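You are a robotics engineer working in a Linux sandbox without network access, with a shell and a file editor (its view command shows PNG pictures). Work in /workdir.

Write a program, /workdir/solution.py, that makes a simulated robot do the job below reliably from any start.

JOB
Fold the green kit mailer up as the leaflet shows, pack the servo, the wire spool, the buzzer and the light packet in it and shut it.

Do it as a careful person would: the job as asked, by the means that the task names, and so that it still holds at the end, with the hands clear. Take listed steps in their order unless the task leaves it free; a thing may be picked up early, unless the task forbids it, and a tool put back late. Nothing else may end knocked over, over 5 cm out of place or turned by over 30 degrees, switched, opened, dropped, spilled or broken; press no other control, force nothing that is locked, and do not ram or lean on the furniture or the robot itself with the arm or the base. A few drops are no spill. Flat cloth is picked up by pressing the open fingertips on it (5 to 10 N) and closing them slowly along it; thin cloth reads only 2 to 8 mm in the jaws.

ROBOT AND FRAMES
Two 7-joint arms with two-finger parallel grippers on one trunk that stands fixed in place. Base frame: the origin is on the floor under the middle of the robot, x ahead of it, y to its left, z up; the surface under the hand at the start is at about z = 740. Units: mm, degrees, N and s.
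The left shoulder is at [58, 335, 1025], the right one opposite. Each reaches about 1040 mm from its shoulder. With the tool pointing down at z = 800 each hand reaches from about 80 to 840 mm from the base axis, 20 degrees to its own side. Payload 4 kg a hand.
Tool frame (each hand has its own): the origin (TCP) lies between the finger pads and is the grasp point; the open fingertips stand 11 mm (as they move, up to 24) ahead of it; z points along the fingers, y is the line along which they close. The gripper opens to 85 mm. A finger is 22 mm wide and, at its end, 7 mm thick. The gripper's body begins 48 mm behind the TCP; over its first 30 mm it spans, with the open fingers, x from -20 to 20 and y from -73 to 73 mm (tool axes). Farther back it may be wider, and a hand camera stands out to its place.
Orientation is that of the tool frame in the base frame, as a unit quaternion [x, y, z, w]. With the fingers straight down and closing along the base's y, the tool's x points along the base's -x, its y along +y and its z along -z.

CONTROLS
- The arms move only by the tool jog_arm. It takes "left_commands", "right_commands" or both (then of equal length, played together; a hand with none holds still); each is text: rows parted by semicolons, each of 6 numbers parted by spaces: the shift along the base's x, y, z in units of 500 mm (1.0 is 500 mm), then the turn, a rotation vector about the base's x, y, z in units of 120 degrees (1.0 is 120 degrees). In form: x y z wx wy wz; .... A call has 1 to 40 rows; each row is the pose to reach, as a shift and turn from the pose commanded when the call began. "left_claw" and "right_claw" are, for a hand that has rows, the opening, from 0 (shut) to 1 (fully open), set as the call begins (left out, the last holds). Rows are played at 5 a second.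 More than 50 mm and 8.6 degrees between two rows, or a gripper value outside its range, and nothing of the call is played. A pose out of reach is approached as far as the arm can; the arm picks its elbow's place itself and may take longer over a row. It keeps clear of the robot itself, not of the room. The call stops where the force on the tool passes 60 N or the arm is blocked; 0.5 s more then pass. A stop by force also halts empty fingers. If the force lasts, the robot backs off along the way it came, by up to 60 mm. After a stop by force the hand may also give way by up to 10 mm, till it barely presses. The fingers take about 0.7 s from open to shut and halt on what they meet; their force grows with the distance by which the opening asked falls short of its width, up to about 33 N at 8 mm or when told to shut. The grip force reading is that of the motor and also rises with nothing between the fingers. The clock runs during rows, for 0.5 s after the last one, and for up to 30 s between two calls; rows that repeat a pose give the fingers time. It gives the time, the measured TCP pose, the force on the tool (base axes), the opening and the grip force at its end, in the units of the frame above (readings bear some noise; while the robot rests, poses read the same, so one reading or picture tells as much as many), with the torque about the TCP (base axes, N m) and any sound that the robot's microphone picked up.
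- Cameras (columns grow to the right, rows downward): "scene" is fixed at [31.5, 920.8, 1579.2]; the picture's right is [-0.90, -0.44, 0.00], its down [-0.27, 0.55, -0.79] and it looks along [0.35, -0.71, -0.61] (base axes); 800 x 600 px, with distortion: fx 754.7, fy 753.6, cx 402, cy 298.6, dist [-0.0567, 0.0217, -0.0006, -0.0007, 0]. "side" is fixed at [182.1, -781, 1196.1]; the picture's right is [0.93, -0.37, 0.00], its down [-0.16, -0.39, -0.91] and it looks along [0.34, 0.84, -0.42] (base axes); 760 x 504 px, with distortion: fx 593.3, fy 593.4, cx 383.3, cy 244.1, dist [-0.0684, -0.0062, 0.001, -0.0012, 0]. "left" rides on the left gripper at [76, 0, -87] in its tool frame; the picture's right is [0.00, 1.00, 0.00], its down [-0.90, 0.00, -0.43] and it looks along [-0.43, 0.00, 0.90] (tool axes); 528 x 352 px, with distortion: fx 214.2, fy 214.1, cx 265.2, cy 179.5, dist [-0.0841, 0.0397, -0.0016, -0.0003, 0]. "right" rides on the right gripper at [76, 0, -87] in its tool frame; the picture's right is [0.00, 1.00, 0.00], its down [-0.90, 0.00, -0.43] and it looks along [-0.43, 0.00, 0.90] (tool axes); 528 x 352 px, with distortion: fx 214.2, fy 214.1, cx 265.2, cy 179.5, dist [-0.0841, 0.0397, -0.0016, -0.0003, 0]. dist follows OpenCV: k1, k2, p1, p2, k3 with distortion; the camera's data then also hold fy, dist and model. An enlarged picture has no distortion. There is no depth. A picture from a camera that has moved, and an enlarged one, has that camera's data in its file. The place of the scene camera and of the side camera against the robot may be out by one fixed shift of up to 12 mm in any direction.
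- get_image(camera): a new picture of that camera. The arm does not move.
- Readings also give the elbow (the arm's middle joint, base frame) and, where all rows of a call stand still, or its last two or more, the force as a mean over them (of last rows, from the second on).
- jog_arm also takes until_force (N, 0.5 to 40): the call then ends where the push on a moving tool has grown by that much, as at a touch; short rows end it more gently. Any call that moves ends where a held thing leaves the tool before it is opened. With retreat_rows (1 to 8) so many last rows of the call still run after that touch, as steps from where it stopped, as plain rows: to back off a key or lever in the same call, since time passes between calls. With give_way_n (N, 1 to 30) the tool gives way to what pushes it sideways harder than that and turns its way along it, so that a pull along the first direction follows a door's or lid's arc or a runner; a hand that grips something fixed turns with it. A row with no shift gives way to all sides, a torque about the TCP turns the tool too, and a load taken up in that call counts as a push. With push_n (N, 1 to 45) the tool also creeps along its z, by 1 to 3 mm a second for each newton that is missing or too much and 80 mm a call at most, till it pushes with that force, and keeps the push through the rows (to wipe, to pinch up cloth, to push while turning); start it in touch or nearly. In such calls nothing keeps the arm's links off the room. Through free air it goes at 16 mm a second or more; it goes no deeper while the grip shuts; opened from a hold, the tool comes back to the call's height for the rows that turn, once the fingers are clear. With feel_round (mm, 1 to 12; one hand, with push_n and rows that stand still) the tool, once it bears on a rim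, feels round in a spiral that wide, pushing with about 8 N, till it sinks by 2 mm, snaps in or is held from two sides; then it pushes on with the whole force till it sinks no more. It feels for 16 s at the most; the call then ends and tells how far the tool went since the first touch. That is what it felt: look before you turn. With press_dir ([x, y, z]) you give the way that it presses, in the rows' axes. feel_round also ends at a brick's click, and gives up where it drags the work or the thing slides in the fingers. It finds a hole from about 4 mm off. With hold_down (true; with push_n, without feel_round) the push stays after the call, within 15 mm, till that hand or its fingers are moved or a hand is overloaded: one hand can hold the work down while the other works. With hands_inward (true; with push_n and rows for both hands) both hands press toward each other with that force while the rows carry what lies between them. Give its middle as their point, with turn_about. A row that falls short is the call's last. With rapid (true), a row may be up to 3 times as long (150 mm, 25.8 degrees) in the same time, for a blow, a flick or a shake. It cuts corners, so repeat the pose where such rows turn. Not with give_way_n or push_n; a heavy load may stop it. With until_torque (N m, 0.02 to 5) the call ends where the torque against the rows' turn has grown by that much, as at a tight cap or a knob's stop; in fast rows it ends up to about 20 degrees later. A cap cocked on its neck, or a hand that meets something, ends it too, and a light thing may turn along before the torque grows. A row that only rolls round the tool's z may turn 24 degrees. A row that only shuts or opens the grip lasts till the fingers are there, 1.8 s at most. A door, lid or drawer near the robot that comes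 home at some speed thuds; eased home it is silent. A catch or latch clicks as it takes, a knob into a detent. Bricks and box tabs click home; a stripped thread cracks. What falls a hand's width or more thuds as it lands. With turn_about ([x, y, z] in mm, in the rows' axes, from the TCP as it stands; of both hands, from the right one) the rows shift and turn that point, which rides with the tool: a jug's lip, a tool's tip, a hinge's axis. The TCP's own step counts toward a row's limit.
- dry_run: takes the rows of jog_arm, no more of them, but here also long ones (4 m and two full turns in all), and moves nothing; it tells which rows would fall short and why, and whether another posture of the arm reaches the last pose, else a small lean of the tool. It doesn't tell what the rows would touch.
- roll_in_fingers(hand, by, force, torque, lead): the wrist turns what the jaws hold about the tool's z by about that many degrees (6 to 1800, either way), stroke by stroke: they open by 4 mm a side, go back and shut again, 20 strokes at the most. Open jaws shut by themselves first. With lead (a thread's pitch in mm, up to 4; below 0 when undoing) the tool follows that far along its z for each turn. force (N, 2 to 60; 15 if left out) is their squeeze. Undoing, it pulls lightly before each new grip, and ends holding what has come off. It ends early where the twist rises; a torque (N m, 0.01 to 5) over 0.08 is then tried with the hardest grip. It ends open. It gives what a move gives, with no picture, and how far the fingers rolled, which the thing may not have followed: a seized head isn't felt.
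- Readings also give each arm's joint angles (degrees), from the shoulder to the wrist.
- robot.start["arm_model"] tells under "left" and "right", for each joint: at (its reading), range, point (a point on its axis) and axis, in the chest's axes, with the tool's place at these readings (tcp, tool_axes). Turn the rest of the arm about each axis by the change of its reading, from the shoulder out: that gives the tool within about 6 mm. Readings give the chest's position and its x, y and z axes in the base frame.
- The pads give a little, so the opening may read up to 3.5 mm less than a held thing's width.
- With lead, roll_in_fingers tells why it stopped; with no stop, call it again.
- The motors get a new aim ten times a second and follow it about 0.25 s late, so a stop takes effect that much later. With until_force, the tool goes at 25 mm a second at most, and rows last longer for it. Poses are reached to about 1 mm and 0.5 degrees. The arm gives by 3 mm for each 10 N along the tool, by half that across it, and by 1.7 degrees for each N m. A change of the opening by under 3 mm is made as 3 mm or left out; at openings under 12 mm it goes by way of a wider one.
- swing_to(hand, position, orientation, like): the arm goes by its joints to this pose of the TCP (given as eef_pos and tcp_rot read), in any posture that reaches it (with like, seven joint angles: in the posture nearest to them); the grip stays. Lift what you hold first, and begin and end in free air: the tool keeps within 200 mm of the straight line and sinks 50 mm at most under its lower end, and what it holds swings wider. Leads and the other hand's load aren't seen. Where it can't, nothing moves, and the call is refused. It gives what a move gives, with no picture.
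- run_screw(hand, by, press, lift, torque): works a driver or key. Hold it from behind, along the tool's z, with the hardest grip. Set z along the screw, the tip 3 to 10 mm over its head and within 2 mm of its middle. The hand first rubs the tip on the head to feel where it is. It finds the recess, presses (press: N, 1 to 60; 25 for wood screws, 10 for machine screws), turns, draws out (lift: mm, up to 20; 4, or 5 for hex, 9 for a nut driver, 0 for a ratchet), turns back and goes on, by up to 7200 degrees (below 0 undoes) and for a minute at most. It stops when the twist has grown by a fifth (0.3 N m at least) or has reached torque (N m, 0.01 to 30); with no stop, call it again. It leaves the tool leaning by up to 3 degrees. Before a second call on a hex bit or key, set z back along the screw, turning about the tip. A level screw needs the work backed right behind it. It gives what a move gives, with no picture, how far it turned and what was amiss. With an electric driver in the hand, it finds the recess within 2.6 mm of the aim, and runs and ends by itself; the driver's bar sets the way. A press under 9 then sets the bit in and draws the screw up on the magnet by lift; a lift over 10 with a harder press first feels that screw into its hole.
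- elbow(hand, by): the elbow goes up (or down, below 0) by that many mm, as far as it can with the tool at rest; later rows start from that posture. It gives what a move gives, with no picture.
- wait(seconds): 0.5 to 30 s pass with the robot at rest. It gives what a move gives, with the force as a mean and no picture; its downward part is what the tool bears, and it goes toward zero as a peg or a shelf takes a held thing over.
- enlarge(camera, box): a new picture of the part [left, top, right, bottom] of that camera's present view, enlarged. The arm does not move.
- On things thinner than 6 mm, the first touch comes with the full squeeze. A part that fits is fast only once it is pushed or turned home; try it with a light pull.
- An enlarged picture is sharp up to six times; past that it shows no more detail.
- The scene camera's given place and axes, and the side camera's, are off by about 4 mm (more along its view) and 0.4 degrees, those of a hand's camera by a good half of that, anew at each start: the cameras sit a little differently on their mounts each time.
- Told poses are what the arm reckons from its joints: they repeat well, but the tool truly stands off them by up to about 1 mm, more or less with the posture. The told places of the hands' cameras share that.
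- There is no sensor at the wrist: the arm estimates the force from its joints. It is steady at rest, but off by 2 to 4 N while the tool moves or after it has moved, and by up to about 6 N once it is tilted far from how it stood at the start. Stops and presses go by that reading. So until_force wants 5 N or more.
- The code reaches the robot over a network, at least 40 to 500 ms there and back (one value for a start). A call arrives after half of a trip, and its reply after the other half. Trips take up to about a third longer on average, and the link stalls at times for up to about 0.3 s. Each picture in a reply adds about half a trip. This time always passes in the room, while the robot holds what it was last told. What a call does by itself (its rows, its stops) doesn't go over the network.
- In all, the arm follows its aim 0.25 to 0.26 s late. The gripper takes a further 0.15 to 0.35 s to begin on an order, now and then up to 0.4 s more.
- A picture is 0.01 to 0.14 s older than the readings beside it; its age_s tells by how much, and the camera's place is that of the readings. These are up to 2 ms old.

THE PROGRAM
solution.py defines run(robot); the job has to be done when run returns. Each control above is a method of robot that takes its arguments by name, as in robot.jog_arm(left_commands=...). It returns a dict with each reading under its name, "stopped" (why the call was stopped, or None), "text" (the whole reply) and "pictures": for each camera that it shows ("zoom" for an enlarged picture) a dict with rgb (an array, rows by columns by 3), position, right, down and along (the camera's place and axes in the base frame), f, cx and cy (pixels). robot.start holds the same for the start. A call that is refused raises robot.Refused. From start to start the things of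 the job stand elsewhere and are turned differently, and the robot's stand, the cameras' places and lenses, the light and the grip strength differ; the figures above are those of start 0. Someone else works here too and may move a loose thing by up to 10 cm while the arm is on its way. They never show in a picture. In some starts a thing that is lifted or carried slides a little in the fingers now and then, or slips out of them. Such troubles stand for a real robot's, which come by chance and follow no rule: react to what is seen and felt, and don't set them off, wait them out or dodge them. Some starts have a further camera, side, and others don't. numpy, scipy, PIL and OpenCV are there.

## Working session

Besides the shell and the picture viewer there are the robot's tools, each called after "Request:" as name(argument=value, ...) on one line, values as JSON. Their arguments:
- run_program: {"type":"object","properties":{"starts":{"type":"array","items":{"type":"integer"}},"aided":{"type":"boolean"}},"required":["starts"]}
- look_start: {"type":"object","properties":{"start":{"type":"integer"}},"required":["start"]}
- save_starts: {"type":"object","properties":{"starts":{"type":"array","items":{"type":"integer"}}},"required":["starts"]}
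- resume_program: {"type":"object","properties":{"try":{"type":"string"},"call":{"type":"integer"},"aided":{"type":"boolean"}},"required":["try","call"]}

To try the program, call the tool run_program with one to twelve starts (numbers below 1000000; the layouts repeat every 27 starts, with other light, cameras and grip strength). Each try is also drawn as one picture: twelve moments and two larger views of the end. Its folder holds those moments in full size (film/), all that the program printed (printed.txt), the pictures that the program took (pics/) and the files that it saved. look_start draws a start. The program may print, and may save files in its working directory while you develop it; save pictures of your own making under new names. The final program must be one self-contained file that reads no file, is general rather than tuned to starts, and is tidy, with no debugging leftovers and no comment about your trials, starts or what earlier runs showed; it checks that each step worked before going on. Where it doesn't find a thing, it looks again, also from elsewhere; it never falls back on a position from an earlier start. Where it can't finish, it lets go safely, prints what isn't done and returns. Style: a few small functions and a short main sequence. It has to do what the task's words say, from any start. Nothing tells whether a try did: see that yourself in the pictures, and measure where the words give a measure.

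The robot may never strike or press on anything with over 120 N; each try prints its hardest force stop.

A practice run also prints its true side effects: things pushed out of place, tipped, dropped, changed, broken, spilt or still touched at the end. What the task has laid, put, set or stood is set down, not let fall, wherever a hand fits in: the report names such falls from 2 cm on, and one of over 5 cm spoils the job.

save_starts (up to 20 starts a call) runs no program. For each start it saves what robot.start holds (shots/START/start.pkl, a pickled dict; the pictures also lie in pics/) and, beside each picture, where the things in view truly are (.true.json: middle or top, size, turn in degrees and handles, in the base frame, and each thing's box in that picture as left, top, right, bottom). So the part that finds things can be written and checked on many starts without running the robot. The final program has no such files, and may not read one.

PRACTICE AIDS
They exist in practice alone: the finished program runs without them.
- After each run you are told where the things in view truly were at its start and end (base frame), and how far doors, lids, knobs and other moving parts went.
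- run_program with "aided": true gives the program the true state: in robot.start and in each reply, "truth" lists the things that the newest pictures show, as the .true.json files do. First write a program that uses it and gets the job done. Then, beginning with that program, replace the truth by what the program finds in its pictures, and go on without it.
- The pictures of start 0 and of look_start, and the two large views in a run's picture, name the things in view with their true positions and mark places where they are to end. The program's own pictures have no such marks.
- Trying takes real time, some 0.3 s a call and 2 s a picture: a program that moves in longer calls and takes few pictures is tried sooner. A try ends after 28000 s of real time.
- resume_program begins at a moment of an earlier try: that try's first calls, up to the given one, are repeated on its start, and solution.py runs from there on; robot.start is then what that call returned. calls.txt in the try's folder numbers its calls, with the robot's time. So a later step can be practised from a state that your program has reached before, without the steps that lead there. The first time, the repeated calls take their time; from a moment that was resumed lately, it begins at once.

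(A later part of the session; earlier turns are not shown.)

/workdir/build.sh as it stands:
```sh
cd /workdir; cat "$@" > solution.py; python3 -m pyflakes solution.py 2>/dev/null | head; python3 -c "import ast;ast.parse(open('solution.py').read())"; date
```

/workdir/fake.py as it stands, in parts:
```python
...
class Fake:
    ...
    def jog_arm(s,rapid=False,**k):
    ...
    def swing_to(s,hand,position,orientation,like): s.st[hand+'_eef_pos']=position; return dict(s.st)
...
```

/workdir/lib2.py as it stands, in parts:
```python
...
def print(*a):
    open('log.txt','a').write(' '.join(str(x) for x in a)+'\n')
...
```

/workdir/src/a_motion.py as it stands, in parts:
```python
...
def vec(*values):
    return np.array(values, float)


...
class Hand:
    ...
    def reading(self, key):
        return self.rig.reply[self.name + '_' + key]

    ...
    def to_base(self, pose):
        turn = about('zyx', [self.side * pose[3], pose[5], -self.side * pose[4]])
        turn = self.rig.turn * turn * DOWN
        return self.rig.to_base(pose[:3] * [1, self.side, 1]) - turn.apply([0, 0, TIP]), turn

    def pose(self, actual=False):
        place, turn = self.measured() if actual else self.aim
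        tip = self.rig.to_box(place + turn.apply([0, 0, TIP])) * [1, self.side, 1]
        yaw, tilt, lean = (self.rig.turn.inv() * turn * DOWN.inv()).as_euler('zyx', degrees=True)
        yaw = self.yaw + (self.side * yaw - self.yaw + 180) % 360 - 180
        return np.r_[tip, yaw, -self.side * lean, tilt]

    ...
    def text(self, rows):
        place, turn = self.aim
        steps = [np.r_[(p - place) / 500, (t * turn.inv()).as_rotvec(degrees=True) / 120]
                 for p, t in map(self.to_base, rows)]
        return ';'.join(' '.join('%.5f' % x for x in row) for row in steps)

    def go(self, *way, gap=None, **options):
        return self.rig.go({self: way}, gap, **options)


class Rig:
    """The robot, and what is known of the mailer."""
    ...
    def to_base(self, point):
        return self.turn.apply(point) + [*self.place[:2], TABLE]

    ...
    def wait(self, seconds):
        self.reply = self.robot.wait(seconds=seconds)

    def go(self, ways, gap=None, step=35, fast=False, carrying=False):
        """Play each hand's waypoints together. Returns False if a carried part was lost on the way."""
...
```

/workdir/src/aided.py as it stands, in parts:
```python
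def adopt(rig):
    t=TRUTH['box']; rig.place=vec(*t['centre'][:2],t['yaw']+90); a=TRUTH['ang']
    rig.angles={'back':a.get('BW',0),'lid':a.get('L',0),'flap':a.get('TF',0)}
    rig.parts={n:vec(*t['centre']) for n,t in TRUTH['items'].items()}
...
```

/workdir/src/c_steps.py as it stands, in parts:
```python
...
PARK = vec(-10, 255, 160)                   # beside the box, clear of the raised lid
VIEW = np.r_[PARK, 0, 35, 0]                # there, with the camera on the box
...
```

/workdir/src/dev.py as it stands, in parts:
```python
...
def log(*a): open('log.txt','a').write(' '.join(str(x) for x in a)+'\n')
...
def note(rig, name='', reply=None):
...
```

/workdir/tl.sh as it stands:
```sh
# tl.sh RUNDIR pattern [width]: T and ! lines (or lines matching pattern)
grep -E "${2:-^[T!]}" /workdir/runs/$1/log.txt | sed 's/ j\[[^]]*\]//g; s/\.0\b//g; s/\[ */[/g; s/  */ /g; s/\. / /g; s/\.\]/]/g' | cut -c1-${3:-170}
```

Request:
run_program(starts=[24,0,7,13], aided=true)

```text
start 24: the program crashed; ended at 112 s after 70 calls; force stops 0; side effects: kit mailer is still touched; picture: runs/040_start24/film.png
truly, at the start (base frame, mm): green kit mailer middle [317.0, 10.0, 741.0], turned -89.0 degrees; servo middle [415.0, 286.0, 749.0], turned 97.0 degrees; green kit mailer inside top [321.0, 11.0, 743.0], turned -89.0 degrees; wire spool middle [531.0, 265.0, 750.0], turned -140.0 degrees; buzzer middle [606.0, -196.0, 748.0], turned 93.0 degrees; light packet middle [487.0, -267.0, 749.0], turned 116.0 degrees; green kit mailer right lid wing middle [493.0, -97.0, 741.0], turned to 0.0 degrees (shut 90.0, open 0.0); green kit mailer left lid wing middle [490.0, 123.0, 741.0], turned to 0.0 degrees (shut 90.0, open 0.0); green kit mailer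 right back ear middle [405.0, -108.0, 741.0], turned to 0.0 degrees (shut 90.0, open 0.0); green kit mailer left back ear middle [402.0, 132.0, 741.0], turned to 0.0 degrees (shut 90.0, open 0.0); green kit mailer right inner wall middle [319.0, -189.0, 741.0], turned to 0.0 degrees (shut 90.0, open 0.0); green kit mailer right wall top middle [319.0, -154.0, 741.0], turned to 0.0 degrees (shut 90.0, open 0.0); green kit mailer left inner wall middle [314.0, 210.0, 741.0], turned to 0.0 degrees (shut 90.0, open 0.0); green kit mailer right outer wall middle [318.0, -120.0, 741.0], turned to -0.0 degrees (shut 90.0, open 0.0); green kit mailer left wall top middle [314.0, 175.0, 741.0], turned to 0.0 degrees (shut 90.0, open 0.0); green kit mailer lid middle [491.0, 13.0, 741.0], turned to -0.0 degrees (shut 90.0, open 0.0)
truly, at the end (base frame, mm): green kit mailer middle [327.0, 3.0, 741.0], turned -90.0 degrees; servo middle [380.0, 355.0, 749.0], turned 90.0 degrees; green kit mailer inside top [331.0, 3.0, 743.0], turned -90.0 degrees; wire spool middle [560.0, 356.0, 750.0], turned -140.0 degrees; buzzer middle [561.0, -355.0, 748.0], turned 93.0 degrees; light packet middle [380.0, -355.0, 749.0], turned 90.0 degrees; green kit mailer back wall middle [415.0, 3.0, 741.0], turned to 0.0 degrees (shut 90.0, open 0.0); green kit mailer front wall middle [239.0, 2.0, 742.0], turned to 0.1 degrees (shut 90.0, open 0.0); green kit mailer left outer wall middle [326.0, 133.0, 742.0], turned to 0.0 degrees (shut 90.0, open 0.0); green kit mailer right front ear middle [241.0, -117.0, 742.0], turned to 0.0 degrees (shut 90.0, open 0.0); green kit mailer left back ear middle [413.0, 123.0, 742.0], turned to 0.0 degrees (shut 90.0, open 0.0); green kit mailer right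 outer wall middle [327.0, -127.0, 742.0], turned to 0.1 degrees (shut 90.0, open 0.0); green kit mailer right back ear middle [414.0, -117.0, 742.0], turned to 0.0 degrees (shut 90.0, open 0.0); green kit mailer left front ear middle [239.0, 122.0, 742.0], turned to 0.0 degrees (shut 90.0, open 0.0); green kit mailer left wall top middle [326.0, 168.0, 742.0], turned to 0.8 degrees (shut 90.0, open 0.0); green kit mailer lid middle [501.0, 4.0, 742.0], turned to -0.0 degrees (shut 90.0, open 0.0)
truly, parts that move: green kit mailer right lid wing turns from 90 (shut) to 0 (open) degrees: 0 at the start, 0 to 0 on the way, 0 at the end; green kit mailer left lid wing turns from 90 (shut) to 0 (open) degrees: 0 at the start, 0 to 0 on the way, 0 at the end; green kit mailer right back ear turns from 90 (shut) to 0 (open) degrees: 0 at the start, 0 to 0 on the way, 0 at the end; green kit mailer left back ear turns from 90 (shut) to 0 (open) degrees: 0 at the start, 0 to 0 on the way, 0 at the end; green kit mailer right inner wall turns from 90 (shut) to 0 (open) degrees: 0 at the start, 0 to 0 on the way, -0 at the end; green kit mailer right wall top turns from 90 (shut) to 0 (open) degrees: 0 at the start, 0 to 0.7 on the way, 0.7 at the end; green kit mailer left inner wall turns from 90 (shut) to 0 (open) degrees: 0 at the start, 0 to 0 on the way, -0 at the end; green kit mailer right outer wall turns from 90 (shut) to 0 (open) degrees: -0 at the start, -0.1 to 0.1 on the way, 0.1 at the end
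Traceback (most recent call last):
  File "solution.py", line 676, in run
    raise_front(rig); raise_back(rig)
    ~~~~~~~~~~~^^^^^
  File "solution.py", line 311, in raise_front
    pry(hand, edge, 35, 12)
    ~~~^^^^^^^^^^^^^^^^^^^^
  File "solution.py", line 274, in pry
    raise Failed('a panel could not be lifted off the table')
<run_path>.Failed: a panel could not be lifted off the table

start 0: the program crashed; ended at 50 s after 34 calls; force stops 0; side effects: kit mailer is still touched; picture: runs/040_start0/film.png
truly, at the start (base frame, mm): green kit mailer middle [407.0, 42.0, 741.0], turned -91.0 degrees; servo middle [498.0, 348.0, 749.0], turned 148.0 degrees; green kit mailer inside top [411.0, 42.0, 743.0], turned -91.0 degrees; wire spool middle [597.0, 232.0, 750.0], turned 51.0 degrees; buzzer middle [467.0, -369.0, 748.0], turned 72.0 degrees; light packet middle [706.0, -250.0, 749.0], turned -162.0 degrees; green kit mailer right back ear middle [492.0, -79.0, 741.0], turned to 0.0 degrees (shut 90.0, open 0.0); green kit mailer left back ear middle [496.0, 161.0, 741.0], turned to 0.0 degrees (shut 90.0, open 0.0); green kit mailer left inner wall middle [411.0, 242.0, 741.0], turned to 0.0 degrees (shut 90.0, open 0.0); green kit mailer right inner wall middle [404.0, -157.0, 741.0], turned to 0.0 degrees (shut 90.0, open 0.0); green kit mailer left lid wing middle [584.0, 150.0, 741.0], turned to 0.0 degrees (shut 90.0, open 0.0); green kit mailer right wall top middle [404.0, -122.0, 741.0], turned to 0.0 degrees (shut 90.0, open 0.0); green kit mailer right lid wing middle [580.0, -71.0, 741.0], turned to 0.0 degrees (shut 90.0, open 0.0); green kit mailer left wall top middle [410.0, 207.0, 741.0], turned to 0.0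 degrees (shut 90.0, open 0.0); green kit mailer right outer wall middle [405.0, -88.0, 741.0], turned to -0.0 degrees (shut 90.0, open 0.0); green kit mailer left outer wall middle [410.0, 172.0, 741.0], turned to -0.0 degrees (shut 90.0, open 0.0)
truly, at the end (base frame, mm): green kit mailer middle [415.0, 8.0, 741.0], turned -90.0 degrees; servo middle [498.0, 348.0, 749.0], turned 148.0 degrees; green kit mailer inside top [419.0, 8.0, 743.0], turned -90.0 degrees; wire spool middle [597.0, 232.0, 750.0], turned 51.0 degrees; buzzer middle [467.0, -369.0, 748.0], turned 72.0 degrees; light packet middle [706.0, -250.0, 749.0], turned -162.0 degrees; green kit mailer back wall middle [503.0, 8.0, 741.0], turned to 0.0 degrees (shut 90.0, open 0.0); green kit mailer right front ear middle [329.0, -112.0, 742.0], turned to 0.0 degrees (shut 90.0, open 0.0); green kit mailer front wall middle [327.0, 8.0, 742.0], turned to 0.1 degrees (shut 90.0, open 0.0); green kit mailer left outer wall middle [415.0, 138.0, 742.0], turned to 0.0 degrees (shut 90.0, open 0.0); green kit mailer left back ear middle [502.0, 128.0, 742.0], turned to 0.2 degrees (shut 90.0, open 0.0); green kit mailer right outer wall middle [415.0, -122.0, 742.0], turned to 0.0 degrees (shut 90.0, open 0.0); green kit mailer left front ear middle [328.0, 128.0, 742.0], turned to 0.2 degrees (shut 90.0, open 0.0); green kit mailer right back ear middle [502.0, -112.0, 742.0], turned to 0.0 degrees (shut 90.0, open 0.0); green kit mailer left wall top middle [415.0, 173.0, 742.0], turned to 0.7 degrees (shut 90.0, open 0.0); green kit mailer lid middle [590.0, 8.0, 742.0], turned to -0.0 degrees (shut 90.0, open 0.0)
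truly, parts that move: green kit mailer right back ear turns from 90 (shut) to 0 (open) degrees: 0 at the start, 0 to 0 on the way, 0 at the end; green kit mailer left back ear turns from 90 (shut) to 0 (open) degrees: 0 at the start, 0 to 0.2 on the way, 0.2 at the end; green kit mailer left inner wall turns from 90 (shut) to 0 (open) degrees: 0 at the start, 0 to 0 on the way, -0 at the end; green kit mailer right inner wall turns from 90 (shut) to 0 (open) degrees: 0 at the start, 0 to 0 on the way, -0 at the end; green kit mailer left lid wing turns from 90 (shut) to 0 (open) degrees: 0 at the start, 0 to 0.1 on the way, 0.1 at the end; green kit mailer right wall top turns from 90 (shut) to 0 (open) degrees: 0 at the start, 0 to 0.8 on the way, 0.8 at the end; green kit mailer right lid wing turns from 90 (shut) to 0 (open) degrees: 0 at the start, 0 to 0 on the way, 0 at the end; green kit mailer left wall top turns from 90 (shut) to 0 (open) degrees: 0 at the start, 0 to 0.7 on the way, 0.7 at the end
Traceback (most recent call last):
  File "solution.py", line 676, in run
    raise_front(rig); raise_back(rig)
    ~~~~~~~~~~~^^^^^
  File "solution.py", line 311, in raise_front
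    pry(hand, edge, 35, 12)
    ~~~^^^^^^^^^^^^^^^^^^^^
  File "solution.py", line 274, in pry
    raise Failed('a panel could not be lifted off the table')
<run_path>.Failed: a panel could not be lifted off the table

start 7: the program crashed; ended at 124 s after 56 calls; force stops 1, the hardest at 66 N; side effects: none; picture: runs/040_start7/film.png
truly, at the start (base frame, mm): green kit mailer middle [362.0, 75.0, 741.0], turned -94.0 degrees; servo middle [482.0, 383.0, 749.0], turned -99.0 degrees; green kit mailer inside top [366.0, 74.0, 743.0], turned -94.0 degrees; wire spool middle [525.0, 263.0, 750.0], turned 125.0 degrees; buzzer middle [394.0, -276.0, 748.0], turned -99.0 degrees; light packet middle [525.0, -252.0, 749.0], turned 5.0 degrees; green kit mailer right lid wing middle [529.0, -46.0, 741.0], turned to 0.0 degrees (shut 90.0, open 0.0); green kit mailer right back ear middle [441.0, -51.0, 741.0], turned to 0.0 degrees (shut 90.0, open 0.0); green kit mailer right inner wall middle [349.0, -124.0, 741.0], turned to 0.0 degrees (shut 90.0, open 0.0); green kit mailer right wall top middle [351.0, -90.0, 741.0], turned to 0.0 degrees (shut 90.0, open 0.0); green kit mailer right outer wall middle [354.0, -55.0, 741.0], turned to -0.0 degrees (shut 90.0, open 0.0); green kit mailer left lid wing middle [543.0, 174.0, 741.0], turned to 0.0 degrees (shut 90.0, open 0.0); green kit mailer left inner wall middle [374.0, 273.0, 741.0], turned to 0.0 degrees (shut 90.0, open 0.0); green kit mailer left back ear middle [456.0, 189.0, 741.0], turned to 0.0 degrees (shut 90.0, open 0.0); green kit mailer lid middle [536.0, 64.0, 741.0], turned to -0.0 degrees (shut 90.0, open 0.0); green kit mailer left wall top middle [372.0, 239.0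, 741.0], turned to 0.0 degrees (shut 90.0, open 0.0)
truly, at the end (base frame, mm): green kit mailer middle [373.0, 10.0, 742.0], turned -89.0 degrees; servo middle [482.0, 383.0, 749.0], turned -99.0 degrees; green kit mailer inside top [377.0, 10.0, 743.0], turned -89.0 degrees; wire spool middle [380.0, 355.0, 750.0], turned 125.0 degrees; buzzer middle [313.0, -245.0, 748.0], turned -98.0 degrees; light packet middle [559.0, -355.0, 749.0], turned 90.0 degrees; green kit mailer front wall middle [301.0, 9.0, 768.0], turned to 58.9 degrees (shut 90.0, open 0.0); green kit mailer right front ear middle [303.0, -111.0, 767.0], turned to 0.0 degrees (shut 90.0, open 0.0); green kit mailer back wall middle [461.0, 12.0, 742.0], turned to 0.0 degrees (shut 90.0, open 0.0); green kit mailer right outer wall middle [376.0, -120.0, 742.0], turned to 0.3 degrees (shut 90.0, open 0.0); green kit mailer right back ear middle [462.0, -108.0, 742.0], turned to 0.0 degrees (shut 90.0, open 0.0); green kit mailer right wall top middle [376.0, -155.0, 742.0], turned to 0.2 degrees (shut 90.0, open 0.0); green kit mailer left front ear middle [299.0, 129.0, 767.0], turned to 0.2 degrees (shut 90.0, open 0.0); green kit mailer left outer wall middle [371.0, 140.0, 742.0], turned to 0.0 degrees (shut 90.0, open 0.0); green kit mailer left back ear middle [458.0, 132.0, 742.0], turned to 0.2 degrees (shut 90.0, open 0.0); green kit mailer right inner wall middle [377.0, -189.0, 742.0], turned to -0.0 degrees (shut 90.0, open 0.0)
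truly, parts that move: green kit mailer right lid wing turns from 90 (shut) to 0 (open) degrees: 0 at the start, 0 to 0 on the way, 0 at the end; green kit mailer right back ear turns from 90 (shut) to 0 (open) degrees: 0 at the start, 0 to 0 on the way, 0 at the end; green kit mailer right inner wall turns from 90 (shut) to 0 (open) degrees: 0 at the start, 0 to 0 on the way, -0 at the end; green kit mailer right wall top turns from 90 (shut) to 0 (open) degrees: 0 at the start, 0 to 0.8 on the way, 0.2 at the end; green kit mailer right outer wall turns from 90 (shut) to 0 (open) degrees: -0 at the start, -0.1 to 0.4 on the way, 0.3 at the end; green kit mailer left lid wing turns from 90 (shut) to 0 (open) degrees: 0 at the start, 0 to 0.1 on the way, 0.1 at the end; green kit mailer left inner wall turns from 90 (shut) to 0 (open) degrees: 0 at the start, 0 to 0 on the way, -0 at the end; green kit mailer left back ear turns from 90 (shut) to 0 (open) degrees: 0 at the start, 0 to 0.2 on the way, 0.2 at the end
Traceback (most recent call last):
  File "solution.py", line 676, in run
    raise_front(rig); raise_back(rig)
                      ~~~~~~~~~~^^^^^
  File "solution.py", line 357, in raise_back
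    lift_lid(rig)
    ~~~~~~~~^^^^^
  File "solution.py", line 322, in lift_lid
    hold(holder, -8, -15, (0, 0, -12), 85, 16, height=125)
    ~~~~^^^^^^^^^^^^^^^^^^^^^^^^^^^^^^^^^^^^^^^^^^^^^^^^^^
  File "solution.py", line 222, in hold
    press(hand, np.r_[vec(u, w, lift) + z * shortening(gap), angles], depth, gap, height)
    ~~~~~^^^^^^^^^^^^^^^^^^^^^^^^^^^^^^^^^^^^^^^^^^^^^^^^^^^^^^^^^^^^^^^^^^^^^^^^^^^^^^^^
  File "solution.py", line 213, in press
    hand.go(touch - along * 12, touch - along * 2, touch + down / 2, touch + down, touch + down)
    ~~~~~~~^^^^^^^^^^^^^^^^^^^^^^^^^^^^^^^^^^^^^^^^^^^^^^^^^^^^^^^^^^^^^^^^^^^^^^^^^^^^^^^^^^^^^
  File "solution.py", line 121, in go
    return self.rig.go({self: way}, gap, **options)
           ~~~~~~~~~~~^^^^^^^^^^^^^^^^^^^^^^^^^^^^^
  File "solution.py", line 170, in go
    raise Failed('the hand was stopped: %s' % stopped)
<run_path>.Failed: the hand was stopped: stopped in row 6 (right hand): the force on the tool passed its limit at 66 N (the readings are from after the stop) (hand on the other arm); the commanded pose is now the measured one

start 13: the program crashed; ended at 95 s after 53 calls; force stops 0; side effects: kit mailer is still touched; picture: runs/040_start13/film.png
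truly, at the start (base frame, mm): green kit mailer middle [397.0, 135.0, 741.0], turned -55.0 degrees; servo middle [500.0, 412.0, 749.0], turned -111.0 degrees; green kit mailer inside top [400.0, 137.0, 743.0], turned -55.0 degrees; wire spool middle [376.0, 378.0, 750.0], turned 20.0 degrees; buzzer middle [496.0, -224.0, 748.0], turned -34.0 degrees; light packet middle [552.0, -138.0, 749.0], turned -62.0 degrees; green kit mailer right inner wall middle [512.0, -28.0, 741.0], turned to 0.0 degrees (shut 90.0, open 0.0); green kit mailer right wall top middle [492.0, 0.0, 741.0], turned to 0.0 degrees (shut 90.0, open 0.0); green kit mailer right outer wall middle [472.0, 28.0, 741.0], turned to -0.0 degrees (shut 90.0, open 0.0); leaflet middle [750.0, 27.0, 873.0], turned -96.0 degrees; green kit mailer right front ear middle [395.0, -13.0, 741.0], turned to -0.0 degrees (shut 90.0, open 0.0); green kit mailer right back ear middle [537.0, 87.0, 741.0], turned to 0.0 degrees (shut 90.0, open 0.0); green kit mailer left lid wing middle [476.0, 326.0, 741.0], turned to 0.0 degrees (shut 90.0, open 0.0); green kit mailer tuck flap middle [607.0, 283.0, 741.0], turned to -0.0 degrees (shut 90.0, open 0.0); green kit mailer lid middle [539.0, 235.0, 741.0], turned to -0.0 degrees (shut 90.0, open 0.0); green kit mailer left back ear middle [398.0, 283.0, 741.0], turned to 0.0 degrees (shut 90.0, open 0.0)
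truly, at the end (base frame, mm): green kit mailer middle [413.0, 25.0, 741.0], turned -81.0 degrees; servo middle [500.0, 412.0, 749.0], turned -111.0 degrees; green kit mailer inside top [417.0, 26.0, 743.0], turned -81.0 degrees; wire spool middle [376.0, 378.0, 750.0], turned 20.0 degrees; buzzer middle [470.0, -355.0, 748.0], turned -34.0 degrees; light packet middle [560.0, -441.0, 749.0], turned -90.0 degrees; green kit mailer back wall middle [500.0, 40.0, 741.0], turned to 0.0 degrees (shut 90.0, open 0.0); green kit mailer right front ear middle [347.0, -107.0, 742.0], turned to 0.0 degrees (shut 90.0, open 0.0); green kit mailer front wall middle [326.0, 11.0, 742.0], turned to 0.2 degrees (shut 90.0, open 0.0); green kit mailer left outer wall middle [391.0, 153.0, 742.0], turned to 0.0 degrees (shut 90.0, open 0.0); green kit mailer left back ear middle [479.0, 158.0, 742.0], turned to 0.3 degrees (shut 90.0, open 0.0); green kit mailer right outer wall middle [434.0, -103.0, 742.0], turned to 0.0 degrees (shut 90.0, open 0.0); green kit mailer left front ear middle [308.0, 129.0, 742.0], turned to 0.1 degrees (shut 90.0, open 0.0); green kit mailer right back ear middle [518.0, -79.0, 742.0], turned to 0.0 degrees (shut 90.0, open 0.0); green kit mailer left wall top middle [386.0, 188.0, 742.0], turned to 0.8 degrees (shut 90.0, open 0.0); green kit mailer right wall top middle [439.0, -137.0, 742.0], turned to -0.1 degrees (shut 90.0, open 0.0)
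truly, parts that move: green kit mailer right inner wall turns from 90 (shut) to 0 (open) degrees: 0 at the start, 0 to 0.3 on the way, 0.1 at the end; green kit mailer right wall top turns from 90 (shut) to 0 (open) degrees: 0 at the start, -0.2 to 0.7 on the way, -0.1 at the end; green kit mailer right outer wall turns from 90 (shut) to 0 (open) degrees: -0 at the start, -0.1 to -0 on the way, 0 at the end; green kit mailer right front ear turns from 90 (shut) to 0 (open) degrees: -0 at the start, -0 to -0 on the way, 0 at the end; green kit mailer right back ear turns from 90 (shut) to 0 (open) degrees: 0 at the start, 0 to 0 on the way, 0 at the end; green kit mailer left lid wing turns from 90 (shut) to 0 (open) degrees: 0 at the start, 0 to 0.1 on the way, 0.1 at the end; green kit mailer tuck flap turns from 90 (shut) to 0 (open) degrees: -0 at the start, -0 to -0 on the way, -0 at the end; green kit mailer lid turns from 90 (shut) to 0 (open) degrees: -0 at the start, -0 to -0 on the way, -0 at the end
Traceback (most recent call last):
  File "solution.py", line 676, in run
    raise_front(rig); raise_back(rig)
    ~~~~~~~~~~~^^^^^
  File "solution.py", line 311, in raise_front
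    pry(hand, edge, 35, 12)
    ~~~^^^^^^^^^^^^^^^^^^^^
  File "solution.py", line 274, in pry
    raise Failed('a panel could not be lifted off the table')
<run_path>.Failed: a panel could not be lifted off the table
```

```bash
cd /workdir; ./tl.sh 040_start0 '.' 130 | tail -32; echo; ./tl.sh 040_start7 '^!|pry|front|overb|insist|carry' 230 | tail -42
```

```text
 10 slide l -0.4 149 70.3 -0 0 0 F[1 0 0] e[-0.4 -1 0.3] g0 r -0.5 149.7 70.5 -0 0 -0 F[-1 -1 -1] e[-0.5 -0.3 0.5] g0
 12 slide l -10.4 254.5 160 -0 35 -0 F[0 -1 0] e[-0.4 -0.5 0 ] g0 r -10.4 255 159.8 -0 35 0 F[-2 0 -2] e[-0.4 -0 -0.2] g0
T 12 see_l : box 415 8 yaw 0
T 12 see_r : box 415 8 yaw 0
 19 travel l 38.2 14.8 58 180 0 25 F[0 -1 0] e[0.1 -0.2 -1 ] g85
 21 press l 8.8 14.3 -5.6 180 -0 24 F[1 4 32] e[4.3 -0.7 15.8] g86
T 21 see_r : box 415 8 yaw 0
 25 raise_front r -79.9 200.2 130.6 90 -0 -0 F[1 2 1] e[0.1 0.2 0.6] g0
! 28 travel r -85.1 74.2 86.5 90 0 -2 F[0 1 0] e[0 0 0] g85 right hand out of reach, approached as far as the arm can: row 5 (row 
! 30 pry r -85.5 63.5 67.7 90 0 -2 F[-1 0 0] e[0 0 0] g85 right hand out of reach, approached as far as the arm can: row 1 (row 1:
! 31 pry r -85.4 63.5 67.6 90 0 -2 F[-1 0 0] e[0 0 0] g85 right hand out of reach, approached as far as the arm can: row 1 (row 1:
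! 32 pry r -85.4 63.5 67.7 90 0 -2 F[-1 0 0] e[0 0 0] g85 right hand out of reach, approached as far as the arm can: row 1 (row 1:
T 32 pried : box 415 8 yaw 0
! 33 pry r -85.4 63.5 67.6 90 0 -2 F[-1 0 0] e[0 0 0] g85 right hand out of reach, approached as far as the arm can: row 1 (row 1:
! 34 travel r -85.4 63.5 67.6 90 0 -2 F[-1 0 0] e[0 0 0] g85 right hand out of reach, approached as far as the arm can: row 3 (row
! 35 pry r -85.4 63.5 67.6 90 0 -2 F[-1 0 0] e[0 0 0] g85 right hand out of reach, approached as far as the arm can: row 1 (row 1:
! 36 pry r -85.4 63.5 67.6 90 0 -2 F[-1 0 0] e[0 0 0] g85 right hand out of reach, approached as far as the arm can: row 1 (row 1:
! 38 pry r -85.4 63.5 67.6 90 0 -2 F[-1 0 0] e[0 0 0] g85 right hand out of reach, approached as far as the arm can: row 1 (row 1:
T 38 pried : box 415 8 yaw 0
! 39 pry r -85.4 63.5 67.6 90 0 -2 F[-1 0 0] e[0 0 0] g85 right hand out of reach, approached as far as the arm can: row 1 (row 1:
! 40 travel r -85.4 63.5 67.6 90 0 -2 F[-1 0 0] e[0 0 0] g85 right hand out of reach, approached as far as the arm can: row 3 (row
! 41 pry r -85.4 63.5 67.6 90 0 -2 F[-1 0 0] e[0 0 0] g85 right hand out of reach, approached as far as the arm can: row 1 (row 1:
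! 42 pry r -85.4 63.5 67.6 90 0 -2 F[-1 0 0] e[0 0 0] g85 right hand out of reach, approached as far as the arm can: row 1 (row 1:
! 43 pry r -85.4 63.5 67.6 90 0 -2 F[-1 0 0] e[0 0 0] g85 right hand out of reach, approached as far as the arm can: row 1 (row 1:
T 43 pried : box 415 8 yaw 0
! 44 pry r -85.4 63.5 67.6 90 0 -2 F[-1 0 0] e[0 0 0] g85 right hand out of reach, approached as far as the arm can: row 1 (row 1:
! 46 travel r -85.4 63.5 67.6 90 0 -2 F[-1 0 0] e[0 0 0] g85 right hand out of reach, approached as far as the arm can: row 3 (row
! 47 pry r -85.4 63.5 67.6 90 0 -2 F[-1 0 0] e[0 0 0] g85 right hand out of reach, approached as far as the arm can: row 1 (row 1:
! 48 pry r -85.4 63.5 67.6 90 0 -2 F[-1 0 0] e[0 0 0] g85 right hand out of reach, approached as far as the arm can: row 1 (row 1:
! 49 pry r -85.4 63.5 67.6 90 0 -2 F[-1 0 0] e[0 0 0] g85 right hand out of reach, approached as far as the arm can: row 1 (row 1:
T 49 pried : box 415 8 yaw 0
! 50 pry r -85.4 63.5 67.6 90 0 -2 F[-1 0 0] e[0 0 0] g85 right hand out of reach, approached as far as the arm can: row 1 (row 1:

 24 carry l 144.5 262.5 0.5 -0 0 -0 F[0 0 -1] e[-0.5 -0.5 -0 ] g70
 26 carry l 144.3 262.4 0.6 -0 0 -0 F[0 0 -1] e[-0.7 -0.6 0.1] g48
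 30 carry l -0.7 354.6 0.6 -0 0 -0 F[0 -2 0] e[-0.7 -0.4 -0.2] g48
 31 carry l -0.7 354.6 0.6 -0 0 -0 F[0 -2 0] e[-0.7 -0.4 -0.2] g58
 33 carry l -10.3 199.2 50.3 -0 -0 -0 F[0 0 -1] e[-0.3 -0.8 0.3] g58
 40 carry r 13.8 276.4 0.8 -0 0 -0 F[-1 -1 0] e[-0.2 0.4 -0.6] g64
 42 carry r 13.5 276.4 1.3 0 -0 0 F[-1 0 1] e[-0.5 0.4 -0.1] g28
 45 carry r -0.5 355.6 1.7 0 -0 0 F[-1 0 -2] e[-0.5 0.6 -0 ] g28
 46 carry r -0.5 355.7 1.7 0 -0 -0 F[-1 0 -2] e[-0.5 0.7 -0 ] g37
 48 carry r -10.3 200.5 49.3 0 -0 -0 F[-1 0 0] e[-0.3 0.5 -0.7] g37
 55 carry r -35.4 252.3 -4.8 85 0 0 F[-2 0 -1] e[-0.4 0.3 -0.5] g85
 57 carry r -35.3 252.1 -3.8 85 0 0 F[-2 0 1] e[-0.3 0.1 0.5] g68
 61 carry r -1 355 -3.8 0 -0 0 F[-2 -1 0] e[-1 0 0.2] g68
 63 carry r -1 355 -3.7 0 -0 0 F[-2 -1 0] e[-1 0 0.3] g78
 65 carry r -10.5 200.2 49.9 0 -0 0 F[0 -1 -1] e[-0.5 0.2 -0.1] g78
 85 raise_front r -79.9 200.1 130.3 90 -0 0 F[0 0 -1] e[0.1 0.1 0.3] g0
! 89 travel r -85.4 59.5 81.5 90 -0 -2 F[0 -1 -2] e[0 0 0] g85 right hand out of reach, approached as far as the arm can: row 5 (row 5: the arm would meet the other arm; short by 35 mm and 0 degrees)
 91 pry r -85.7 24.4 -11.4 90 -0 -2 F[-2 1 4] e[0.3 -0.6 1.8] g86
 93 pry r -76.2 24.5 -12 90 -0 -2 F[-16 2 13] e[-8.2 -0.5 4.4] g86
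 98 pry r -65.7 26.1 18.9 90 -0 -2 F[-14 2 2] e[-7.5 1.1 -0.5] g86
 100 pry r -84.9 25.1 3.4 90 -0 -3 F[-2 0 0] e[0.5 0.1 0 ] g85
 104 raise_front r -141.8 24.8 45.4 -0 0 -8 F[0 0 -1] e[0.2 -0.2 0.4] g0
 108 raise_front r -70.5 24.8 52.2 -0 0 -8 F[-6 -2 1] e[-1.6 -0.2 0.7] g0
! 109 overbend r -63.3 24.7 52 -0 0 -8 F[-5 -2 -2] e[0 0 0] g0 right hand out of reach, approached as far as the arm can: row 3 (row 3: the arm would meet the other arm; short by 12 mm and 0 degrees)
T 109 overbent : box 373 10 yaw 1; FW 94
! 116 overbend r -44 24.3 42.5 -0 0 -8 F[-4 -1 1] e[0 0 0] g0 right hand out of reach, approached as far as the arm can: row 2 (row 2: the arm would meet the other arm; short by 21 mm and 0 degrees)
! 118 raise_front r -94 25.6 87.4 -0 0 -8 F[-1 -1 -1] e[0 0 0] g0 right hand out of reach, approached as far as the arm can: row 4 (row 4: the arm would meet the other arm; short by 11 mm and 0 degrees)
 120 raise_front l 63.3 13.2 113.7 180 0 25 F[0 0 -1] e[-0.7 -0.3 0.7] g85
! 122 travel l 0 -8.2 124.6 44 -0 -3 F[0 0 0] e[0 0 0] g85 left hand out of reach, approached as far as the arm can: row 11 (row 11: the arm would meet the other arm; short by 7 mm and 12 degrees)
! 124 press l -8.6 -29.5 40.6 44 3 3 F[-2 -2 -2] e[0 0 0] g85 stopped in row 6 (right hand): the force on the tool passed its limit at 66 N (the readings are from after the stop) (hand on the other arm); the commanded pose is now 
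```

```bash
cd /workdir && grep -E 'press|travel|raise_front' runs/040_start0/log.txt | head -4 | cut -c1-330; grep -E ' [lr] ' runs/039_start24/log.txt | head -3; head -3 runs/038_start0/log.txt; sed -n 4p runs/038_start0/log.txt; ls runs/040_start0/film; python3 - <<'E'
import cv2,glob,numpy as np
fs=sorted(glob.glob('/workdir/runs/040_start0/film/*'))
a=cv2.imread(fs[-2]); b=cv2.imread(sorted(glob.glob('/workdir/runs/038_start0/film/*'))[-2])
cv2.imwrite('/workdir/pics/m.png',np.hstack([cv2.resize(x,(600,450)) for x in (a,b)]))
E
```

```text
. 19 travel l 38.2 14.8 58.0 180 0 25 F[ 0 -1  0] e[ 0.1 -0.2 -1. ] g85 j[ 46  59  37  66 -38  90  -8]
. 21 press l 8.8 14.3 -5.6 180 -0 24 F[ 1  4 32] e[ 4.3 -0.7 15.8] g86 j[ 50  62  36  76 -41  79  -5]
. 25 raise_front r -79.9 200.2 130.6 90 -0 -0 F[1 2 1] e[0.1 0.2 0.6] g0 j[ 15  14 -13 124   5  43  58]
! 28 travel r -85.1 74.2 86.5 90 0 -2 F[0 1 0] e[0. 0. 0.] g85 j[ 35  26 -13 117  11  38  34] right hand out of reach, approached as far as the arm can: row 5 (row 5: the arm would meet the other arm; short by 52.0 mm and 1.0 degrees)
18 l 9.4 15.2 -5.7 180 -0 24 F[ 4  6 35] g86 j[ 36  51  -2  93 -15  57 -27]
27 r -75.2 23.9 -12.0 90 0 -2 F[-14   0  15] g86 j[ 50  38 -14 124  30  20   1]
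29 r -65.9 25.1 19.1 90 0 -2 F[-15  -2   1] g86 j[ 46  35 -18 122  27  26   5]
   T  box [407.0, 42.0, 741.0] yaw -1.0 tilt 0
11 l 9.0 14.9 -5.5 180 -0 24 F[ 4  6 36] g86 j[ 27  55  -3  81  -9  66 -23]
   T  box [407.0, 42.0, 741.0] yaw -1.0 tilt 0
17 r -83.9 24.6 -11.9 90 -0 -2 F[0 0 5] g86 j[ 46  43 -12 109  19  29  18]
00_0s.png
01_5s.png
02_12s.png
03_12s.png
04_19s.png
05_25s.png
06_31s.png
07_36s.png
08_42s.png
09_42s.png
10_48s.png
11_50s.png
```

View /workdir/pics/m.png

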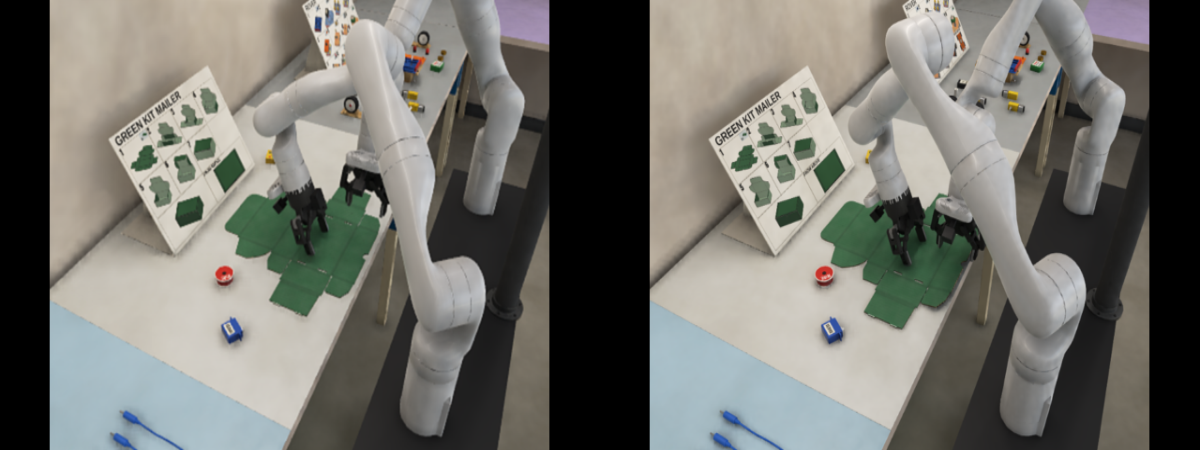

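```bash
cd /workdir && cat > jl.py <<'E'
import re,sys
for l in open(f'/workdir/runs/{sys.argv[1]}/log.txt'):
    if l[0] not in '.!': continue
    t=l.split()
    if not(float(sys.argv[2])<=float(t[1])<=float(sys.argv[3])): continue
    o=[]
    for m in re.finditer(r' ([lr]) (\S+) (\S+) (\S+) (\S+) (\S+) (\S+) F.*?j\[([^]]*)\]',l):
        if len(sys.argv)>4 and m[1] not in sys.argv[4]: continue
        o.append('%s %d %d %d %s %s %s | %s'%(m[1],*[float(m[i]) for i in (2,3,4)],m[5],m[6],m[7],' '.join(m[8].split())))
    if o: print(t[0],t[1],t[2],'  '.join(o))
E
python3 jl.py 040_start0 0 25; python3 jl.py 040_start7 0 125 l | awk 'NR%2==1' | head -20; grep -hE '^[0-9]+ [lr] ' runs/03[16]_start24/log.txt | sed 's/F\[[^]]*\]//; s/  */ /g' | cut -c1-90 | awk 'NR%3==1' | head -20
```

```text
. 1 ready l 60 169 329 0 -0 -0 | -12 24 -52 77 19 88 141  r 59 169 330 -0 -0 -0 | -11 23 -50 77 18 88 142
. 5 slide l 0 149 29 -0 0 0 | -8 41 -43 118 45 39 116  r 0 149 30 -0 -0 0 | 6 43 -40 111 41 42 108
. 7 slide l 0 150 2 0 -0 -0 | -5 44 -39 119 50 35 112  r 0 150 2 -0 -0 -0 | 8 45 -37 112 45 38 105
. 9 slide l 7 110 2 1 -0 -0 | 0 45 -39 114 48 38 109  r 11 186 2 -1 1 -0 | 1 45 -37 115 46 36 110
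. 10 slide l 0 149 70 -0 0 0 | -5 39 -48 112 39 47 116  r 0 149 70 -0 0 -0 | -4 38 -46 112 38 46 117
. 12 slide l -10 254 160 -0 35 -0 | -66 52 -81 116 22 49 159  r -10 255 159 -0 35 0 | -66 51 -80 116 20 49 162
. 19 travel l 38 14 58 180 0 25 | 46 59 37 66 -38 90 -8
. 21 press l 8 14 -5 180 -0 24 | 50 62 36 76 -41 79 -5
. 25 raise_front r -79 200 130 90 -0 -0 | 15 14 -13 124 5 43 58
. 16 run l 80 260 256 0 0 0 | -26 26 -52 89 21 76 150
. 21 travel l 144 262 129 -0 0 -0 | -20 39 -46 94 31 60 145
. 24 carry l 144 262 0 -0 0 -0 | -15 50 -37 101 42 44 137
. 30 carry l 0 354 0 -0 0 -0 | -28 39 -33 129 51 25 134
. 33 carry l -10 199 50 -0 -0 -0 | -7 33 -40 124 38 35 119
. 68 slide l 0 149 2 -0 -0 -0 | -5 39 -32 128 50 26 117
. 72 slide l 0 149 70 -1 0 -0 | -1 33 -43 119 36 41 115
. 80 travel l 37 15 58 180 -0 26 | 50 55 35 77 -37 84 -7
. 120 raise_front l 63 13 113 180 0 25 | 47 53 36 68 -35 93 -10
! 124 press l -8 -29 40 44 3 3 | 32 40 -21 102 13 40 78
160 l 0.1 208.6 58.7 272 8 -0 g50 j[ 20 20 6 138 -27 22 -80] stopped in row 4 (left hand):
197 l -2.4 49.8 4.2 270 12 -8 g0 j[ 43 38 12 121 -56 15 -71]
284 r -0.9 49.3 4.1 270 11 -8 g0 j[ 30 38 -6 119 -7 10 -118]
366 l 0.6 192.5 -11.8 -0 2 -0 g86 j[-14 51 -48 118 60 39 106]
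373 l 0.0 190.8 12.4 0 3 0 g85 j[-16 48 -51 117 56 42 109]
379 l 2.0 36.9 113.4 0 20 -8 g85 j[-12 39 -61 116 49 30 102]
42 r -23.9 25.0 20.4 -0 -0 -8 g0 j[ 32 40 -36 121 56 35 70]
107 r -57.7 100.8 60.6 90 15 2 g85 j[ 6 26 -35 138 3 13 50]
158 l -5.2 195.1 2.4 0 0 -0 g0 j[ 26 32 0 136 1 12 154] r -4.9 195.1 2.4 -0 -0 0 F[-4 -1 1
230 r -1.5 49.5 4.3 270 11 -8 g0 j[ 30 38 -6 120 -4 9 -121]
285 l 0.7 170.7 29.4 0 2 -0 g85 j[-13 47 -54 115 53 45 108]
292 l 0.9 138.2 98.3 -0 45 -3 g85 j[-52 68 -77 123 45 28 137]
304 l 1.4 75.0 65.5 -0 45 -8 g62 j[-33 56 -54 130 55 -4 122]
317 l 1.2 96.4 26.3 -0 -0 -8 g9 j[ 19 38 -25 116 43 30 104]
```

```bash
cd /workdir && cat > exp.py <<'E'
def run(robot):
    rig=Rig(robot); note(rig); adopt(rig); L,R=rig.hands; rig.place=vec(415,0,0)
    def J(h,n): log('J %.1f'%rig.reply['time_s'],n,np.round(h.pose(True)).astype(int),np.round(h.reading('joint angles')).astype(int),np.round(h.reading('elbow')).astype(int),[l[:150] for l in rig.reply['text'].split('\n') if not l.startswith(('left_','right_','chest','time_s'))])
    def roll(h,yaw,t=22):
        rows=h.rows([np.r_[h.pose()[:3],yaw]],35,t)
        rig.reply=robot.jog_arm(**{h.name+'_commands':h.text(rows)}); h.aim=h.to_base(rows[-1]); h.yaw=yaw
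    rig.go({h:(np.r_[PARK,0,0,0],) for h in rig.hands},gap=0,fast=True); J(L,'park')
    roll(L,180); J(L,'roll180')
    roll(L,270); J(L,'roll270')
    roll(L,0); J(L,'roll0')
    L.go(VIEW,fast=True); J(L,'view fast'); L.go(np.r_[PARK,0,0,0],fast=True); J(L,'park fast')
    L.go(np.r_[PARK,180,0,0],fast=True); J(L,'180 fast')
    rig.wait(2); J(L,'wait')
    L.go(*[L.pose()]*10); J(L,'still rows')
    L.go(vec(40,15,100,180,0,25),fast=True); J(L,'centre fast')
    p,t=L.aim
    rig.reply=robot.swing_to(hand='left',position=list(p),orientation=list(t.as_quat()),like=[0,40,-35,100,35,50,-50]); J(L,'swing')
    rig.reply=robot.elbow(hand='left',by=-40); J(L,'elbow down')
    rig.reply=robot.elbow(hand='left',by=100); J(L,'elbow up')
    R.go(np.r_[PARK,180,0,0]); J(R,'180 slow')
E
./build.sh src/a_motion.py src/c_steps.py src/dev.py src/aided.py exp.py
```

```text
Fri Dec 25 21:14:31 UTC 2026
```

Request:
run_program(starts=[0], aided=true)

```text
start 0: the program ran to its end; ended at 41 s after 14 calls; force stops 0; side effects: none; picture: runs/041_start0/film.png
truly, at the start (base frame, mm): green kit mailer middle [407.0, 42.0, 741.0], turned -91.0 degrees; servo middle [498.0, 348.0, 749.0], turned 148.0 degrees; green kit mailer inside top [411.0, 42.0, 743.0], turned -91.0 degrees; wire spool middle [597.0, 232.0, 750.0], turned 51.0 degrees; buzzer middle [467.0, -369.0, 748.0], turned 72.0 degrees; light packet middle [706.0, -250.0, 749.0], turned -162.0 degrees; green kit mailer right back ear middle [492.0, -79.0, 741.0], turned to 0.0 degrees (shut 90.0, open 0.0); green kit mailer left back ear middle [496.0, 161.0, 741.0], turned to 0.0 degrees (shut 90.0, open 0.0); green kit mailer left inner wall middle [411.0, 242.0, 741.0],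 turned to 0.0 degrees (shut 90.0, open 0.0); green kit mailer right inner wall middle [404.0, -157.0, 741.0], turned to 0.0 degrees (shut 90.0, open 0.0); green kit mailer left lid wing middle [584.0, 150.0, 741.0], turned to 0.0 degrees (shut 90.0, open 0.0); green kit mailer right wall top middle [404.0, -122.0, 741.0], turned to 0.0 degrees (shut 90.0, open 0.0); green kit mailer right lid wing middle [580.0, -71.0, 741.0], turned to 0.0 degrees (shut 90.0, open 0.0); green kit mailer left wall top middle [410.0, 207.0, 741.0], turned to 0.0 degrees (shut 90.0, open 0.0); green kit mailer right outer wall middle [405.0, -88.0, 741.0], turned to -0.0 degrees (shut 90.0, open 0.0); green kit mailer left outer wall middle [410.0, 172.0, 741.0], turned to -0.0 degrees (shut 90.0, open 0.0)
truly, at the end (base frame, mm): green kit mailer middle [407.0, 42.0, 741.0], turned -91.0 degrees; servo middle [498.0, 348.0, 749.0], turned 148.0 degrees; green kit mailer inside top [411.0, 42.0, 743.0], turned -91.0 degrees; wire spool middle [597.0, 232.0, 750.0], turned 51.0 degrees; buzzer middle [467.0, -369.0, 748.0], turned 72.0 degrees; light packet middle [706.0, -250.0, 749.0], turned -162.0 degrees; green kit mailer back wall middle [495.0, 41.0, 741.0], turned to -0.0 degrees (shut 90.0, open 0.0); green kit mailer right back ear middle [492.0, -79.0, 741.0], turned to 0.0 degrees (shut 90.0, open 0.0); green kit mailer lid middle [582.0, 39.0, 741.0], turned to -0.0 degrees (shut 90.0, open 0.0); green kit mailer right outer wall middle [405.0, -88.0, 741.0], turned to -0.0 degrees (shut 90.0, open 0.0); green kit mailer right lid wing middle [580.0, -71.0, 741.0], turned to 0.0 degrees (shut 90.0, open 0.0); green kit mailer front wall middle [320.0, 44.0, 741.0],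 turned to 0.0 degrees (shut 90.0, open 0.0); green kit mailer left back ear middle [496.0, 161.0, 741.0], turned to 0.0 degrees (shut 90.0, open 0.0); green kit mailer right wall top middle [404.0, -122.0, 741.0], turned to 0.0 degrees (shut 90.0, open 0.0); green kit mailer left outer wall middle [410.0, 172.0, 741.0], turned to -0.0 degrees (shut 90.0, open 0.0); green kit mailer right inner wall middle [404.0, -157.0, 741.0], turned to 0.0 degrees (shut 90.0, open 0.0)
truly, parts that move: green kit mailer right back ear turns from 90 (shut) to 0 (open) degrees: 0 at the start, 0 to 0 on the way, 0 at the end; green kit mailer left back ear turns from 90 (shut) to 0 (open) degrees: 0 at the start, 0 to 0 on the way, 0 at the end; green kit mailer left inner wall turns from 90 (shut) to 0 (open) degrees: 0 at the start, 0 to 0 on the way, 0 at the end; green kit mailer right inner wall turns from 90 (shut) to 0 (open) degrees: 0 at the start, 0 to 0 on the way, 0 at the end; green kit mailer left lid wing turns from 90 (shut) to 0 (open) degrees: 0 at the start, 0 to 0 on the way, 0 at the end; green kit mailer right wall top turns from 90 (shut) to 0 (open) degrees: 0 at the start, 0 to 0 on the way, 0 at the end; green kit mailer right lid wing turns from 90 (shut) to 0 (open) degrees: 0 at the start, 0 to 0 on the way, 0 at the end; green kit mailer left wall top turns from 90 (shut) to 0 (open) degrees: 0 at the start, 0 to 0 on the way, 0 at the end
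```

```bash
cd /workdir; ./tl.sh 041_start0 '^J' 330
```

```text
J 2.2 park [-10 254 160 0 0 0] [-27 23 -52 112 23 55 144] [201 411 1413] ["left joints allow a turn about the tool's z of: [80, -360]", "right joints allow a turn about the tool's z of: [360, -80]"]
J 6.1 roll180 [-10 255 160 180 0 0] [67 31 80 116 -35 63 29] [158 128 1381] ["left joints allow a turn about the tool's z of: [180, -240]"]
J 8.3 roll270 [-10 255 160 270 0 0] [67 59 107 116 -55 90 -36] [215 2 1238] ["left joints allow a turn about the tool's z of: [260, -150]"]
J 12.8 roll0 [-10 255 159 0 0 0] [-40 42 -83 112 45 69 120] [265 517 1341] ["left joints allow a turn about the tool's z of: [80, -350]"]
J 14.9 view fast [-9 254 160 0 35 0] [-66 66 -95 116 40 59 139] [203 684 1202] ["left joints allow a turn about the tool's z of: [70, -360]"]
J 16.5 park fast [-10 254 160 0 0 0] [-40 42 -83 112 45 69 119] [266 515 1342] ["left joints allow a turn about the tool's z of: [80, -350]"]
J 20.4 180 fast [-10 255 160 180 0 0] [48 18 46 115 -16 53 6] [155 235 1423] ["left joints allow a turn about the tool's z of: [190, -240]"]
J 23.2 wait [-10 255 160 180 0 0] [48 18 46 115 -16 53 6] [155 235 1423] []
J 26.2 still rows [-10 255 160 180 0 0] [48 18 46 115 -16 53 6] [155 235 1423] ["left joints allow a turn about the tool's z of: [190, -240]"]
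J 28.1 centre fast [39 14 100 180 0 25] [44 56 32 63 -34 93 -13] [314 91 1261] ["left joints allow a turn about the tool's z of: [240, -180]"]
J 31.1 swing [40 15 100 180 0 25] [25 54 -12 62 -4 86 -33] [372 192 1272] []
J 33.4 elbow down [40 15 100 180 0 25] [12 61 -45 61 20 88 -49] [419 258 1233] []
J 35.5 elbow up [40 15 100 180 0 25] [23 55 -17 61 0 86 -35] [378 202 1269] ['left hand out of reach, approached as far as the arm can: row 1']
J 41 180 slow [-10 255 160 180 0 0] [5 15 -8 114 3 51 -15] [171 -326 1431] ["right joints allow a turn about the tool's z of: [240, -260]"]
```

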